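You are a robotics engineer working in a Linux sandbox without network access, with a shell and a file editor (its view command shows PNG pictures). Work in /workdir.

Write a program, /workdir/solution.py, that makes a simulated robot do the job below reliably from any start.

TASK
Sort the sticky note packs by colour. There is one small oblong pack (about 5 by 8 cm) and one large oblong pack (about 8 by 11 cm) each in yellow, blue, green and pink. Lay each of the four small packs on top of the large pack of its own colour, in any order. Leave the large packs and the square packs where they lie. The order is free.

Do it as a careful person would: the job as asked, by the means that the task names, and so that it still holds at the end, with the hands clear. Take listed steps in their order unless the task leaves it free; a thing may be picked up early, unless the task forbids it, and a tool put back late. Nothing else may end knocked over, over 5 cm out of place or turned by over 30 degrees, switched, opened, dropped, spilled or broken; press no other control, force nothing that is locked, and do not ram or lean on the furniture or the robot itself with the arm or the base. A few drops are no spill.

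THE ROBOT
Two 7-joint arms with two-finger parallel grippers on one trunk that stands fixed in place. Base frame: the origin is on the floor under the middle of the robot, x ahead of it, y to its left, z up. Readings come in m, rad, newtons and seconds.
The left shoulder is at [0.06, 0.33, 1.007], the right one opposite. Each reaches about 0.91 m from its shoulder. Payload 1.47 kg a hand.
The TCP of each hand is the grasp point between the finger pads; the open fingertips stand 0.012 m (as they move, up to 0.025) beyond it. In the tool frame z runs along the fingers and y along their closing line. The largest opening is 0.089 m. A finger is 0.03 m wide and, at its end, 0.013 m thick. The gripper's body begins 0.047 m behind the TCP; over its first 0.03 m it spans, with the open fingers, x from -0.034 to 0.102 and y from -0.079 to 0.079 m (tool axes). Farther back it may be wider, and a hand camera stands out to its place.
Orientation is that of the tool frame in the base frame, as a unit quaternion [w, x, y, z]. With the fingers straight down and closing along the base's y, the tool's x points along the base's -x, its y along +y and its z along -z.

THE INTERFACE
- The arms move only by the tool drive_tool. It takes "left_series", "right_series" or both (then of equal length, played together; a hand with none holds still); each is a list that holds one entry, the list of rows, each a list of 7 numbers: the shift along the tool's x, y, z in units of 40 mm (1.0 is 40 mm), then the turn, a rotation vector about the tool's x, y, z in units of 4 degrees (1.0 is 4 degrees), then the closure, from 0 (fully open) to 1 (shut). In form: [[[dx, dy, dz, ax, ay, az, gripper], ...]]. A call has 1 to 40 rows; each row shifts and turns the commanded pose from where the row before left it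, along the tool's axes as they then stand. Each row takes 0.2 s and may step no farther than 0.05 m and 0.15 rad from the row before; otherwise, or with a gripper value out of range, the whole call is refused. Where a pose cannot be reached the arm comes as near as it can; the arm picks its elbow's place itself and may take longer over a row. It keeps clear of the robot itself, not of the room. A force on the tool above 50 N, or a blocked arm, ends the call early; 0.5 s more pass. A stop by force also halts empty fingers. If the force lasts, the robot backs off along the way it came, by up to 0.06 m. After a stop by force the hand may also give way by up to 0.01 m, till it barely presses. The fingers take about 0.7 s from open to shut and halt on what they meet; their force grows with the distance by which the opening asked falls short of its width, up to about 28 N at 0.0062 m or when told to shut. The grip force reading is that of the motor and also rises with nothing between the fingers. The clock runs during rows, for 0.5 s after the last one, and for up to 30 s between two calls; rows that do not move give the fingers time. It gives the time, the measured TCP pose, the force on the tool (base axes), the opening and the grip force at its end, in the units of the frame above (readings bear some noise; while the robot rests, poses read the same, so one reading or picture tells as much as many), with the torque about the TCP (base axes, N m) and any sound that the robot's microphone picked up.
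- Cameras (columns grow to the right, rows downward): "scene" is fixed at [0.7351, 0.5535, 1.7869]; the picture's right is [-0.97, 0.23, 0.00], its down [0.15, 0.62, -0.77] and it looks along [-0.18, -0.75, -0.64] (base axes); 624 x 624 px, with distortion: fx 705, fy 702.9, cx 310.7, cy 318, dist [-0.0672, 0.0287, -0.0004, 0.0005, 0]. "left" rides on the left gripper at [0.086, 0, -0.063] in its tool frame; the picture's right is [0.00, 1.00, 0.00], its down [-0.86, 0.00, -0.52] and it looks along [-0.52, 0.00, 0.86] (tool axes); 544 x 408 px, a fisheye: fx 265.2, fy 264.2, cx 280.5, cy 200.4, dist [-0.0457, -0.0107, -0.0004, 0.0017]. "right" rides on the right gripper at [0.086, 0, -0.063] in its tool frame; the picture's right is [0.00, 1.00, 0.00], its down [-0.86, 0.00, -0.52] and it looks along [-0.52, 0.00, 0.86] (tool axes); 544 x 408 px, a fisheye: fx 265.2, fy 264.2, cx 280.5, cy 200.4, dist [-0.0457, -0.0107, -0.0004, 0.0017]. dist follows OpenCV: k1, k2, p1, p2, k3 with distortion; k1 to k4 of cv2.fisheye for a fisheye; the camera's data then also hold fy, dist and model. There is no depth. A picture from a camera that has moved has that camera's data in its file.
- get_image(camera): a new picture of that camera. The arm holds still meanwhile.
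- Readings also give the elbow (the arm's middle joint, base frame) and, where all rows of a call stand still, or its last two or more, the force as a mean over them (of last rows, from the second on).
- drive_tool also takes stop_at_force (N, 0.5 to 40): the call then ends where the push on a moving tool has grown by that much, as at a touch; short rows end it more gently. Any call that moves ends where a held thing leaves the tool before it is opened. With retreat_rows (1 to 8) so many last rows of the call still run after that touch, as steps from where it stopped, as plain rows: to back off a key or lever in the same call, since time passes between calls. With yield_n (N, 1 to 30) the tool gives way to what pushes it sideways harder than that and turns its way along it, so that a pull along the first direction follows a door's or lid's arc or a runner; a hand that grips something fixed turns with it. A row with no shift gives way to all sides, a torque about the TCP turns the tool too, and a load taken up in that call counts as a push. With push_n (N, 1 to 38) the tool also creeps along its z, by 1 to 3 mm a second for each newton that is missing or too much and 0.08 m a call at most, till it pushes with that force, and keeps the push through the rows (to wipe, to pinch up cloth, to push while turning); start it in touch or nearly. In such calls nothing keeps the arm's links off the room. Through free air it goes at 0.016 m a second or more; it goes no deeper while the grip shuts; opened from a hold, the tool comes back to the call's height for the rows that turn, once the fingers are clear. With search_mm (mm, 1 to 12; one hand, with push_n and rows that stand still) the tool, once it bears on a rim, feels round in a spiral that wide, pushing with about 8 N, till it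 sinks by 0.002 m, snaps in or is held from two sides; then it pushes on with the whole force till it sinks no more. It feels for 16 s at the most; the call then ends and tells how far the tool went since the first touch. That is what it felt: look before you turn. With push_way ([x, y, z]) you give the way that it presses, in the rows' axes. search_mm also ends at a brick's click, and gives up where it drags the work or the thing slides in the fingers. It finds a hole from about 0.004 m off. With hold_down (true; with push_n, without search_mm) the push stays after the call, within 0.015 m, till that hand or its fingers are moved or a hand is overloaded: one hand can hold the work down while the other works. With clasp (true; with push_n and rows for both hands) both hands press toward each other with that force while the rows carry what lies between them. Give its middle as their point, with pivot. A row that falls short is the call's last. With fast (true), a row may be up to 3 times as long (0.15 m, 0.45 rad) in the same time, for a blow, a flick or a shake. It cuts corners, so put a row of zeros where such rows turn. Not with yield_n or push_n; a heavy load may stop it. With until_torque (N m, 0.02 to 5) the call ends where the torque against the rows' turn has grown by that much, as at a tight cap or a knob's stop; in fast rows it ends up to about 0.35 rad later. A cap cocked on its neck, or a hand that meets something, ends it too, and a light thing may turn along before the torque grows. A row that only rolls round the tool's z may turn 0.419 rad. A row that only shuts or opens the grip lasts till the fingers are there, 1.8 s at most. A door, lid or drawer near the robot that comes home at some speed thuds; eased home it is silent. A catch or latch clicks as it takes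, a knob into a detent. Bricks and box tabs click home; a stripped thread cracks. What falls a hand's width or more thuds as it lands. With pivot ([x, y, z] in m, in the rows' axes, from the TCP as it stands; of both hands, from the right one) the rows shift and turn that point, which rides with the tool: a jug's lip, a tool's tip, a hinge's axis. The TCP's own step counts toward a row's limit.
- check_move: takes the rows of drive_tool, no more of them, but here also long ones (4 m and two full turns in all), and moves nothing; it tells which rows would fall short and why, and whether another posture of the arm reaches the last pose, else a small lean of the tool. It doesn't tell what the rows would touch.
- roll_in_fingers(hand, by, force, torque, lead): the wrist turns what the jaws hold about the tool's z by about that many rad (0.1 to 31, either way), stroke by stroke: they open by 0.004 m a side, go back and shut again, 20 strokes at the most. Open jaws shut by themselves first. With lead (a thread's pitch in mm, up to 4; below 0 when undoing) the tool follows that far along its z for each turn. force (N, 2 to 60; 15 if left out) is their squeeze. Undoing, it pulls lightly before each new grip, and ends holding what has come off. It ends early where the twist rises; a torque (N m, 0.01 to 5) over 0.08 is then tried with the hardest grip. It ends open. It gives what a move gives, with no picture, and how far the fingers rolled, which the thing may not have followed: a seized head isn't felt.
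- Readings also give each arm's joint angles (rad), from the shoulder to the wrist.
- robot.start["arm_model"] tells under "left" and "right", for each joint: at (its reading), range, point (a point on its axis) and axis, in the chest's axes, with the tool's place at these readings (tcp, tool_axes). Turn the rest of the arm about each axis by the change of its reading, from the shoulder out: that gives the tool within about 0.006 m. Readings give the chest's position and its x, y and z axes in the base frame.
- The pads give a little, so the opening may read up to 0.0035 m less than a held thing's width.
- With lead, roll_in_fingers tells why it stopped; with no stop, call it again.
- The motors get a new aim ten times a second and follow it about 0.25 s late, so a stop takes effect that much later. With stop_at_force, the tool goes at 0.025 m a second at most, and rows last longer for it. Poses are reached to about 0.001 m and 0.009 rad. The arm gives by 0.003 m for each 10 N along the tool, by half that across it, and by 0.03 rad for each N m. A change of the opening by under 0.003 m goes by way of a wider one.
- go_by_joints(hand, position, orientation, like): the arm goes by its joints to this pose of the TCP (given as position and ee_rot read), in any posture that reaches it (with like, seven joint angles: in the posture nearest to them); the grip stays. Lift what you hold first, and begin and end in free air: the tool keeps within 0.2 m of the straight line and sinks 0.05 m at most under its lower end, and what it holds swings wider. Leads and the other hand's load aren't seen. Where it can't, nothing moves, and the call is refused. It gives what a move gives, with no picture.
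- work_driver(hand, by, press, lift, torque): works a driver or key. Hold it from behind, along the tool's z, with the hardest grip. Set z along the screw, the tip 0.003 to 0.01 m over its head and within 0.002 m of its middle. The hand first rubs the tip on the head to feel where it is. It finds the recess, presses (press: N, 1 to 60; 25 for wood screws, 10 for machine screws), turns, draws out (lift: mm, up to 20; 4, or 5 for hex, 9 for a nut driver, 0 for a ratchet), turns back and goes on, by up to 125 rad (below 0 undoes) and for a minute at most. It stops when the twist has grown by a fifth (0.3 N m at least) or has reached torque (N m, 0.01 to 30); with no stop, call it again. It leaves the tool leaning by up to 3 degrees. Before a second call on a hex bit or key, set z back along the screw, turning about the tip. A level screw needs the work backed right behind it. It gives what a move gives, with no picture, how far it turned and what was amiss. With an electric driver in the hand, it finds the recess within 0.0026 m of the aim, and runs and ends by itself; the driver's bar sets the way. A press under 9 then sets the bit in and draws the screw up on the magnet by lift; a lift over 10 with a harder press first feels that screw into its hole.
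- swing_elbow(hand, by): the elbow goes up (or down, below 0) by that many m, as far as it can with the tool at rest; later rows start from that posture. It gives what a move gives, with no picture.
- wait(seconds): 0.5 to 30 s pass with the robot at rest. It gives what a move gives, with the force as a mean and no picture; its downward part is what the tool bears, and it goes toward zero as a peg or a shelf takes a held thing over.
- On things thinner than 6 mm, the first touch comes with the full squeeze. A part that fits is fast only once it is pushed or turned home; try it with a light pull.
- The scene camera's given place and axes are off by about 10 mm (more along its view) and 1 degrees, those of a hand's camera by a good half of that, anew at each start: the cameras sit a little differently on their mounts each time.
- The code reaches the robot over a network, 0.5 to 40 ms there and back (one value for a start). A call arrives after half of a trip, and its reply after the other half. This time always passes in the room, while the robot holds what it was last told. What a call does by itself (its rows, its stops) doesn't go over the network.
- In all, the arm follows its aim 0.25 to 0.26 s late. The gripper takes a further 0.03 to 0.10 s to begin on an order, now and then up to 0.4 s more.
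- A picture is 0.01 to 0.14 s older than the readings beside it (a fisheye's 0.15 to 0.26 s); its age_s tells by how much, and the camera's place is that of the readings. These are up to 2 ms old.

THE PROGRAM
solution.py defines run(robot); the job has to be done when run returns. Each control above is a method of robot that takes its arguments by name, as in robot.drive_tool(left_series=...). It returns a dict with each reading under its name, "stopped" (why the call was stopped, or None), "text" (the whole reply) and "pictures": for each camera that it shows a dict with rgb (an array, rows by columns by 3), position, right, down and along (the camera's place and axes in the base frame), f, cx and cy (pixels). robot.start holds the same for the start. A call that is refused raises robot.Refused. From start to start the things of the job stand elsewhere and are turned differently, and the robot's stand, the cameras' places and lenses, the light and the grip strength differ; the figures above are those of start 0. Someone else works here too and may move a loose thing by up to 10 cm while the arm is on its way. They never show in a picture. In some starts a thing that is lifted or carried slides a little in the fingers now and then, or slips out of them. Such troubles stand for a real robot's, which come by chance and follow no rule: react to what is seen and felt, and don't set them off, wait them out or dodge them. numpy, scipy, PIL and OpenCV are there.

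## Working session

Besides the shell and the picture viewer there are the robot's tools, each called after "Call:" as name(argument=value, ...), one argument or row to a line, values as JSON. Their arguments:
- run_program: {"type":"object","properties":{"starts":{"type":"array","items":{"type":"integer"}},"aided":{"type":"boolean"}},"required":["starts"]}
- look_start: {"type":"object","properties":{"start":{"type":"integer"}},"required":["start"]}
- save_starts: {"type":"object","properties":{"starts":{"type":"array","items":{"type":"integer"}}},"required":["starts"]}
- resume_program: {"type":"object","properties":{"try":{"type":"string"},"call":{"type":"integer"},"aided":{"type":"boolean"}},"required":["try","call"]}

Start 0 reads:
time_s: 0.0
left_position: [0.4479, 0.4291, 1.097]
left_ee_rot: [0.0, 0.0, 1.0, 0.0]
left_ft_force: [-0.4, 1.5, -0.3]
left_torque: [-0.04, -0.01, -0.01]
left_opening: 0.089
left_gripper_force: 0.2
left_joint angles: [-0.625, -0.276, 0.316, 1.937, 0.086, 1.466, 2.813]
left_elbow: [0.0423, 0.2987, 1.3015]
right_position: [0.3042, -0.3933, 1.2185]
right_ee_rot: [0.0, 0.0, 1.0, 0.0]
right_ft_force: [-0.1, -0.3, 0.0]
right_torque: [0.0, -0.02, -0.04]
right_opening: 0.0887
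right_gripper_force: 0.1
right_joint angles: [-0.993, -0.679, 0.36, 1.819, 0.241, 1.96, 2.525]
right_elbow: [-0.0028, -0.1973, 1.2635]
chest position: [-0.0001, -0.0002, 1.007]
chest axes: [[1.0, 0.0002, 0.0], [-0.0002, 1.0, 0.0], [0.0, 0.0, 1.0]]
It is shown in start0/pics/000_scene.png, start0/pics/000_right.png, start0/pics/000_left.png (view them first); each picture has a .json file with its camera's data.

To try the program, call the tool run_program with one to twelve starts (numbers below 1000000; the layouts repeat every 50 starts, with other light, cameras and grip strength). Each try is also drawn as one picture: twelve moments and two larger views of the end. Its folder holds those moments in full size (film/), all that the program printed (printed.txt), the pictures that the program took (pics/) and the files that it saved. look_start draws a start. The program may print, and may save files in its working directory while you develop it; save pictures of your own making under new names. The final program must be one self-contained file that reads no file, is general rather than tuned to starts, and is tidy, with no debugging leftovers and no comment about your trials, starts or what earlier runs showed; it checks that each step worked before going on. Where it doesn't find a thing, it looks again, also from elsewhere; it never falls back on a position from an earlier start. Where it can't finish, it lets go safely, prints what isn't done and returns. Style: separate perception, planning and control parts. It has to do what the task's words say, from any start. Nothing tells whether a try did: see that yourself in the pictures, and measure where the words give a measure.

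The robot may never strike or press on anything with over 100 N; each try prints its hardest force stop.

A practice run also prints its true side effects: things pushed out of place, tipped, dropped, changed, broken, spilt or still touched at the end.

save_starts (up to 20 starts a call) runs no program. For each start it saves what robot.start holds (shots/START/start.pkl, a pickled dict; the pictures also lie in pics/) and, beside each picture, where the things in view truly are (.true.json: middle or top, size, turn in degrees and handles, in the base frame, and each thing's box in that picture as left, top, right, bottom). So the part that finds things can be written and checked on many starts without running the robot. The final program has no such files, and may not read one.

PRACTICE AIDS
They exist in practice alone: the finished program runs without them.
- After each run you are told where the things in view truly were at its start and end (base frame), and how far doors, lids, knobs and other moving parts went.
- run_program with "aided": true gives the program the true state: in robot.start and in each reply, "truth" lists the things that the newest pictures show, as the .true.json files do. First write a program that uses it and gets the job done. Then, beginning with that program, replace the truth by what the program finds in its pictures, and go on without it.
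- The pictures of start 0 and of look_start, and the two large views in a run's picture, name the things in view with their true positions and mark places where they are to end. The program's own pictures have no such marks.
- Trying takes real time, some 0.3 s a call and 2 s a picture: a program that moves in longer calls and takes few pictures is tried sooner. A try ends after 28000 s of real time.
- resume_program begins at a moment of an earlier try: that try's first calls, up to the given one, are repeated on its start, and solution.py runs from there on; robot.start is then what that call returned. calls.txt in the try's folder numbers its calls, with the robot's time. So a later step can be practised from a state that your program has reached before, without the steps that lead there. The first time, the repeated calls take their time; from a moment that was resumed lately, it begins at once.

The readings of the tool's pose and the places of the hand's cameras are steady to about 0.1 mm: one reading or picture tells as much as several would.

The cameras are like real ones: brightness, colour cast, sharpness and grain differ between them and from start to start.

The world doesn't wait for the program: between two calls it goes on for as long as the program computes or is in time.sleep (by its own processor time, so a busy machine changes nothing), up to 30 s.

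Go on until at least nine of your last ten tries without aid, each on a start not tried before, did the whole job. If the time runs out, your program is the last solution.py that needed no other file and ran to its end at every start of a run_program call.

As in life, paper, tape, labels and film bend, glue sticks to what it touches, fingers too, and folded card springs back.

```bash
cd /workdir; ls -laR . | head -50; cat start0/pics/*.json; nproc; python3 -c "import cv2, scipy, numpy; print(cv2.__version__, scipy.__version__, numpy.__version__)"
```

```text
.:
total 16
drwxr-xr-x  4 agent agent 4096 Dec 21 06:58 .
drwxr-xr-x 22 root  root  4096 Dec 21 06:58 ..
drwxr-xr-x  2 agent agent 4096 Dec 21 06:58 pics
drwxr-xr-x  3 agent agent 4096 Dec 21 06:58 start0

./pics:
total 8
drwxr-xr-x 2 agent agent 4096 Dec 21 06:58 .
drwxr-xr-x 4 agent agent 4096 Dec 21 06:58 ..

./start0:
total 12
drwxr-xr-x 3 agent agent 4096 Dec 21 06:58 .
drwxr-xr-x 4 agent agent 4096 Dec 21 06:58 ..
drwxr-xr-x 2 agent agent 4096 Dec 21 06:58 pics

./start0/pics:
total 1064
drwxr-xr-x 2 agent agent   4096 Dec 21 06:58 .
drwxr-xr-x 3 agent agent   4096 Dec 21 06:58 ..
-rw-r--r-- 1 agent agent    274 Jan  1  1970 000_left.json
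-rw-r--r-- 1 agent agent 251681 Jan  1  1970 000_left.png
-rw-r--r-- 1 agent agent    272 Jan  1  1970 000_right.json
-rw-r--r-- 1 agent agent 313562 Jan  1  1970 000_right.png
-rw-r--r-- 1 agent agent    277 Jan  1  1970 000_scene.json
-rw-r--r-- 1 agent agent 497490 Jan  1  1970 000_scene.png
{"position": [0.3619, 0.4302, 1.1606], "right": [0.0006, 1.0, -0.0013], "down": [0.8561, 0.0001, 0.5167], "along": [0.5167, -0.0014, -0.8561], "f": 265.2, "cx": 280.5, "cy": 200.4, "fy": 264.2, "dist": [-0.0457, -0.0107, -0.0004, 0.0017], "model": "fisheye", "age_s": 0.207}{"position": [0.218, -0.3941, 1.2812], "right": [0.0002, 1.0, -0.001], "down": [0.8562, 0.0003, 0.5166], "along": [0.5166, -0.001, -0.8562], "f": 265.2, "cx": 280.5, "cy": 200.4, "fy": 264.2, "dist": [-0.0457, -0.0107, -0.0004, 0.0017], "model": "fisheye", "age_s": 0.191}{"position": [0.7351, 0.5535, 1.7869], "right": [-0.9735, 0.2285, 0.0], "down": [0.1463, 0.6233, -0.7682], "along": [-0.1756, -0.7478, -0.6403], "f": 705.0, "cx": 310.7, "cy": 318.0, "fy": 702.9, "dist": [-0.0672, 0.0287, -0.0004, 0.0005, 0], "model": "radial", "age_s": 0.058}2
4.12.0 1.16.1 2.3.5
```

View /workdir/start0/pics/000_scene.png

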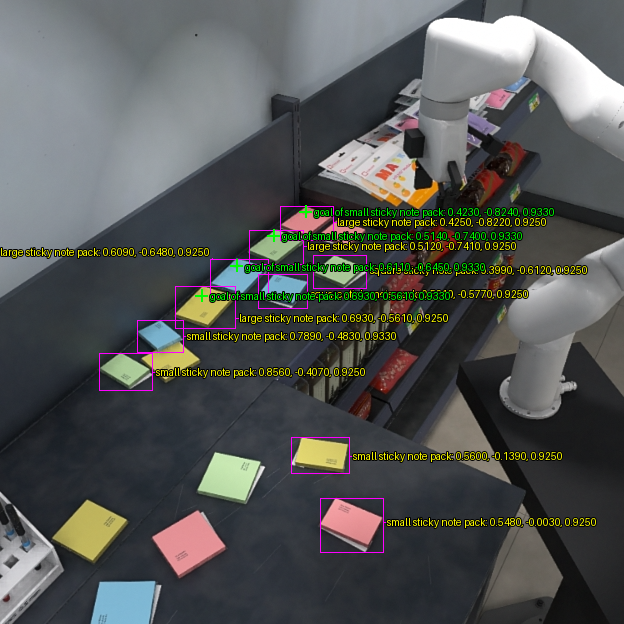

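View /workdir/start0/pics/000_left.png

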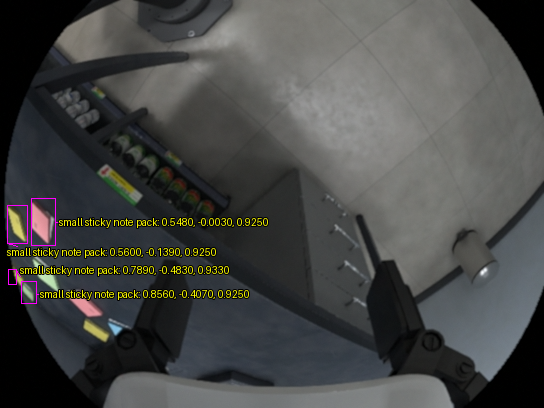

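View /workdir/start0/pics/000_right.png

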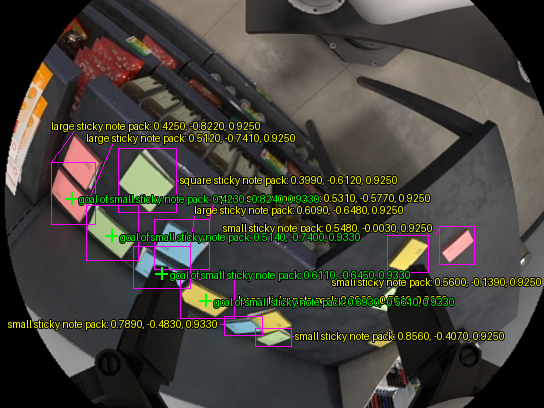

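Call:
save_starts(
  starts=[0,1,2,3,4,5,6,7,8,9,10,11,12,13,14,15,16,17,18,19],
)

```text
shots/0: start.pkl, pics/000_scene.true.json, pics/000_right.true.json, pics/000_left.true.json
shots/1: start.pkl, pics/000_scene.true.json, pics/000_right.true.json, pics/000_left.true.json
shots/2: start.pkl, pics/000_scene.true.json, pics/000_right.true.json, pics/000_left.true.json
shots/3: start.pkl, pics/000_scene.true.json, pics/000_right.true.json, pics/000_left.true.json
shots/4: start.pkl, pics/000_scene.true.json, pics/000_right.true.json, pics/000_left.true.json
shots/5: start.pkl, pics/000_scene.true.json, pics/000_right.true.json, pics/000_left.true.json
shots/6: start.pkl, pics/000_scene.true.json, pics/000_right.true.json, pics/000_left.true.json
shots/7: start.pkl, pics/000_scene.true.json, pics/000_right.true.json, pics/000_left.true.json
shots/8: start.pkl, pics/000_scene.true.json, pics/000_right.true.json, pics/000_left.true.json
shots/9: start.pkl, pics/000_scene.true.json, pics/000_right.true.json, pics/000_left.true.json
shots/10: start.pkl, pics/000_scene.true.json, pics/000_right.true.json, pics/000_left.true.json
shots/11: start.pkl, pics/000_scene.true.json, pics/000_right.true.json, pics/000_left.true.json
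shots/12: start.pkl, pics/000_scene.true.json, pics/000_right.true.json, pics/000_left.true.json
shots/13: start.pkl, pics/000_scene.true.json, pics/000_right.true.json, pics/000_left.true.json
shots/14: start.pkl, pics/000_scene.true.json, pics/000_right.true.json, pics/000_left.true.json
shots/15: start.pkl, pics/000_scene.true.json, pics/000_right.true.json, pics/000_left.true.json
shots/16: start.pkl, pics/000_scene.true.json, pics/000_right.true.json, pics/000_left.true.json
shots/17: start.pkl, pics/000_scene.true.json, pics/000_right.true.json, pics/000_left.true.json
shots/18: start.pkl, pics/000_scene.true.json, pics/000_right.true.json, pics/000_left.true.json
shots/19: start.pkl, pics/000_scene.true.json, pics/000_right.true.json, pics/000_left.true.json
```

Call:
save_starts(
  starts=[20,21,22,23,24,25,26,27,28,29],
)

```text
shots/20: start.pkl, pics/000_scene.true.json, pics/000_right.true.json, pics/000_left.true.json
shots/21: start.pkl, pics/000_scene.true.json, pics/000_right.true.json, pics/000_left.true.json
shots/22: start.pkl, pics/000_scene.true.json, pics/000_right.true.json, pics/000_left.true.json
shots/23: start.pkl, pics/000_scene.true.json, pics/000_right.true.json, pics/000_left.true.json
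shots/24: start.pkl, pics/000_scene.true.json, pics/000_right.true.json, pics/000_left.true.json
shots/25: start.pkl, pics/000_scene.true.json, pics/000_right.true.json, pics/000_left.true.json
shots/26: start.pkl, pics/000_scene.true.json, pics/000_right.true.json, pics/000_left.true.json
shots/27: start.pkl, pics/000_scene.true.json, pics/000_right.true.json, pics/000_left.true.json
shots/28: start.pkl, pics/000_scene.true.json, pics/000_right.true.json, pics/000_left.true.json
shots/29: start.pkl, pics/000_scene.true.json, pics/000_right.true.json, pics/000_left.true.json
```

```bash
cd /workdir; ls -R shots/0; cat shots/0/pics/000_scene.true.json; echo; python3 -c "
import pickle,numpy as np
d=pickle.load(open('shots/0/start.pkl','rb'))
for k,v in d.items():
    if k=='pictures':
        for c,p in v.items():
            print(c,{a:(b if a!='rgb' else (b.shape,b.dtype)) for a,b in p.items()})
    else: print(k,repr(v))
"
```

```text
shots/0:
pics
start.pkl

shots/0/pics:
000_left.json
000_left.png
000_left.true.json
000_right.json
000_right.png
000_right.true.json
000_scene.json
000_scene.png
000_scene.true.json
{"time_s": 0.0, "things": [{"name": "small sticky note pack", "centre": [0.56, -0.139, 0.925], "size": [0.084, 0.054, 0.01], "yaw": -24.0, "tilt": 0, "foot_top_z": [0.92, 0.93], "box": [291, 437, 349, 473]}, {"name": "large sticky note pack", "centre": [0.693, -0.561, 0.925], "size": [0.104, 0.079, 0.01], "yaw": -129.0, "tilt": 0, "foot_top_z": [0.92, 0.93], "box": [175, 286, 235, 328]}, {"name": "small sticky note pack", "centre": [0.789, -0.483, 0.933], "size": [0.079, 0.055, 0.01], "yaw": -63.0, "tilt": 6, "foot_top_z": [0.923, 0.942], "box": [137, 320, 183, 352]}, {"name": "large sticky note pack", "centre": [0.609, -0.648, 0.925], "size": [0.111, 0.079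, 0.01], "yaw": -130.0, "tilt": 0, "foot_top_z": [0.92, 0.93], "box": [210, 259, 268, 296]}, {"name": "small sticky note pack", "centre": [0.856, -0.407, 0.925], "size": [0.084, 0.054, 0.01], "yaw": -49.0, "tilt": 0, "foot_top_z": [0.92, 0.93], "box": [99, 353, 152, 390]}, {"name": "large sticky note pack", "centre": [0.512, -0.741, 0.925], "size": [0.108, 0.079, 0.01], "yaw": -138.0, "tilt": 0, "foot_top_z": [0.92, 0.93], "box": [249, 230, 303, 264]}, {"name": "small sticky note pack", "centre": [0.548, -0.003, 0.925], "size": [0.079, 0.059, 0.01], "yaw": 139.0, "tilt": 0, "foot_top_z": [0.92, 0.93], "box": [320, 498, 383, 552]}, {"name": "large sticky note pack", "centre": [0.425, -0.822, 0.925], "size": [0.109, 0.079, 0.01], "yaw": -139.0, "tilt": 0, "foot_top_z": [0.92, 0.93], "box": [280, 206, 333, 240]}, {"name": "square sticky note pack", "centre": [0.399, -0.612, 0.925], "size": [0.079, 0.085, 0.01], "yaw": -139.0, "tilt": 0, "foot_top_z": [0.92, 0.93], "box": [313, 255, 366, 288]}, {"name": "square sticky note pack", "centre": [0.531, -0.577, 0.925], "size": [0.083, 0.079, 0.01], "yaw": -126.0, "tilt": 0, "foot_top_z": [0.92, 0.93], "box": [258, 274, 307, 308]}]}
stopped None
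text 'time_s: 0.0\nleft_position: [0.4479, 0.4291, 1.097]\nleft_ee_rot: [0.0, 0.0, 1.0, 0.0]\nleft_ft_force: [-0.4, 1.5, -0.3]\nleft_torque: [-0.04, -0.01, -0.01]\nleft_opening: 0.089\nleft_gripper_force: 0.2\nleft_joint angles: [-0.625, -0.276, 0.316, 1.937, 0.086, 1.466, 2.813]\nleft_elbow: [0.0423, 0.2987, 1.3015]\nright_position: [0.3042, -0.3933, 1.2185]\nright_ee_rot: [0.0, 0.0, 1.0, 0.0]\nright_ft_force: [-0.1, -0.3, 0.0]\nright_torque: [0.0, -0.02, -0.04]\nright_opening: 0.0887\nright_gripper_force: 0.1\nright_joint angles: [-0.993, -0.679, 0.36, 1.819, 0.241, 1.96, 2.525]\nright_elbow: [-0.0028, -0.1973, 1.2635]\nchest position: [-0.0001, -0.0002, 1.007]\nchest axes: [[1.0, 0.0002, 0.0], [-0.0002, 1.0, 0.0], [0.0, 0.0, 1.0]]'
time_s 0.0
left_position [0.4479, 0.4291, 1.097]
left_ee_rot [0.0, 0.0, 1.0, 0.0]
left_ft_force [-0.4, 1.5, -0.3]
left_torque [-0.04, -0.01, -0.01]
left_opening 0.089
left_gripper_force 0.2
left_joint angles [-0.625, -0.276, 0.316, 1.937, 0.086, 1.466, 2.813]
left_elbow [0.0423, 0.2987, 1.3015]
right_position [0.3042, -0.3933, 1.2185]
right_ee_rot [0.0, 0.0, 1.0, 0.0]
right_ft_force [-0.1, -0.3, 0.0]
right_torque [0.0, -0.02, -0.04]
right_opening 0.0887
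right_gripper_force 0.1
right_joint angles [-0.993, -0.679, 0.36, 1.819, 0.241, 1.96, 2.525]
right_elbow [-0.0028, -0.1973, 1.2635]
chest position [-0.0001, -0.0002, 1.007]
chest axes [[1.0, 0.0002, 0.0], [-0.0002, 1.0, 0.0], [0.0, 0.0, 1.0]]
scene {'position': array([0.7351, 0.5535, 1.7869]), 'right': array([-0.9735,  0.2285,  0.    ]), 'down': array([ 0.1463,  0.6233, -0.7682]), 'along': array([-0.1756, -0.7478, -0.6403]), 'f': 705.0, 'cx': 310.7, 'cy': 318.0, 'fy': 702.9, 'dist': array([-0.0672,  0.0287, -0.0004,  0.0005,  0.    ]), 'model': 'radial', 'age_s': 0.058, 'rgb': ((624, 624, 3), dtype('uint8'))}
right {'position': array([ 0.218 , -0.3941,  1.2812]), 'right': array([ 2.e-04,  1.e+00, -1.e-03]), 'down': array([8.562e-01, 3.000e-04, 5.166e-01]), 'along': array([ 0.5166, -0.001 , -0.8562]), 'f': 265.2, 'cx': 280.5, 'cy': 200.4, 'fy': 264.2, 'dist': array([-0.0457, -0.0107, -0.0004,  0.0017]), 'model': 'fisheye', 'age_s': 0.191, 'rgb': ((408, 544, 3), dtype('uint8'))}
left {'position': array([0.3619, 0.4302, 1.1606]), 'right': array([ 6.0e-04,  1.0e+00, -1.3e-03]), 'down': array([8.561e-01, 1.000e-04, 5.167e-01]), 'along': array([ 0.5167, -0.0014, -0.8561]), 'f': 265.2, 'cx': 280.5, 'cy': 200.4, 'fy': 264.2, 'dist': array([-0.0457, -0.0107, -0.0004,  0.0017]), 'model': 'fisheye', 'age_s': 0.207, 'rgb': ((408, 544, 3), dtype('uint8'))}
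arm_model {'left': {'at': [-0.6243, -0.27489, 0.31573, 1.93714, 0.085, 1.46677, 2.81312], 'range': [[-3.05433, 3.05433], [-2.02458, 2.05949], [-3.05433, 3.05433], [-0.05236, 3.15905], [-3.05433, 3.05433], [-1.65806, 3.10669], [-3.05433, 3.05433]], 'point': [[0.06, 0.33, 0.0], [0.06, 0.33, 0.0], [-0.0045, 0.2835, 0.282], [0.044, 0.2983, 0.2955], [0.3761, 0.4046, 0.3368], [0.3761, 0.4046, 0.3368], [0.4481, 0.4291, 0.2398]], 'axis': [[0.0, 0.0, -1.0], [-0.5845, 0.8114, 0.0], [0.2203, 0.1587, -0.9624], [-0.313, 0.946, 0.0843], [-0.9414, -0.3208, 0.1039], [-0.3225, 0.9466, -0.0001], [0.0, 0.0001, 1.0]], 'slides': [False, False, False, False, False, False, False], 'tcp': [0.448, 0.4291, 0.09], 'tool_axes': [[-1.0, 0.0, 0.0], [0.0, 1.0, -0.0001], [0.0, -0.0001, -1.0]]}, 'right': {'at': [-0.99362, -0.67911, 0.35936, 1.81846, 0.24103, 1.95983, 2.52497], 'range': [[-3.05433, 3.05433], [-2.02458, 2.05949], [-3.05433, 3.05433], [-0.05236, 3.15905], [-3.05433, 3.05433], [-1.65806, 3.10669], [-3.05433, 3.05433]], 'point': [[0.06, -0.33, 0.0], [0.06, -0.33, 0.0], [-0.0404, -0.1758, 0.228], [-0.0041, -0.1977, 0.2589], [0.2419, -0.3493, 0.4584], [0.2419, -0.3493, 0.4584], [0.3039, -0.3933, 0.3614]], 'axis': [[0.0, 0.0, 1.0], [0.838, 0.5456, 0.0], [-0.3427, 0.5264, 0.7781], [0.6352, 0.7401, -0.2209], [0.755, -0.5349, 0.3793], [0.5781, 0.816, 0.0], [0.0, 0.0, -1.0]], 'slides': [False, False, False, False, False, False, False], 'tcp': [0.3039, -0.3933, 0.2116], 'tool_axes': [[-1.0, -0.0002, 0.0], [-0.0002, 1.0, 0.0], [0.0, 0.0, -1.0]]}}
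```

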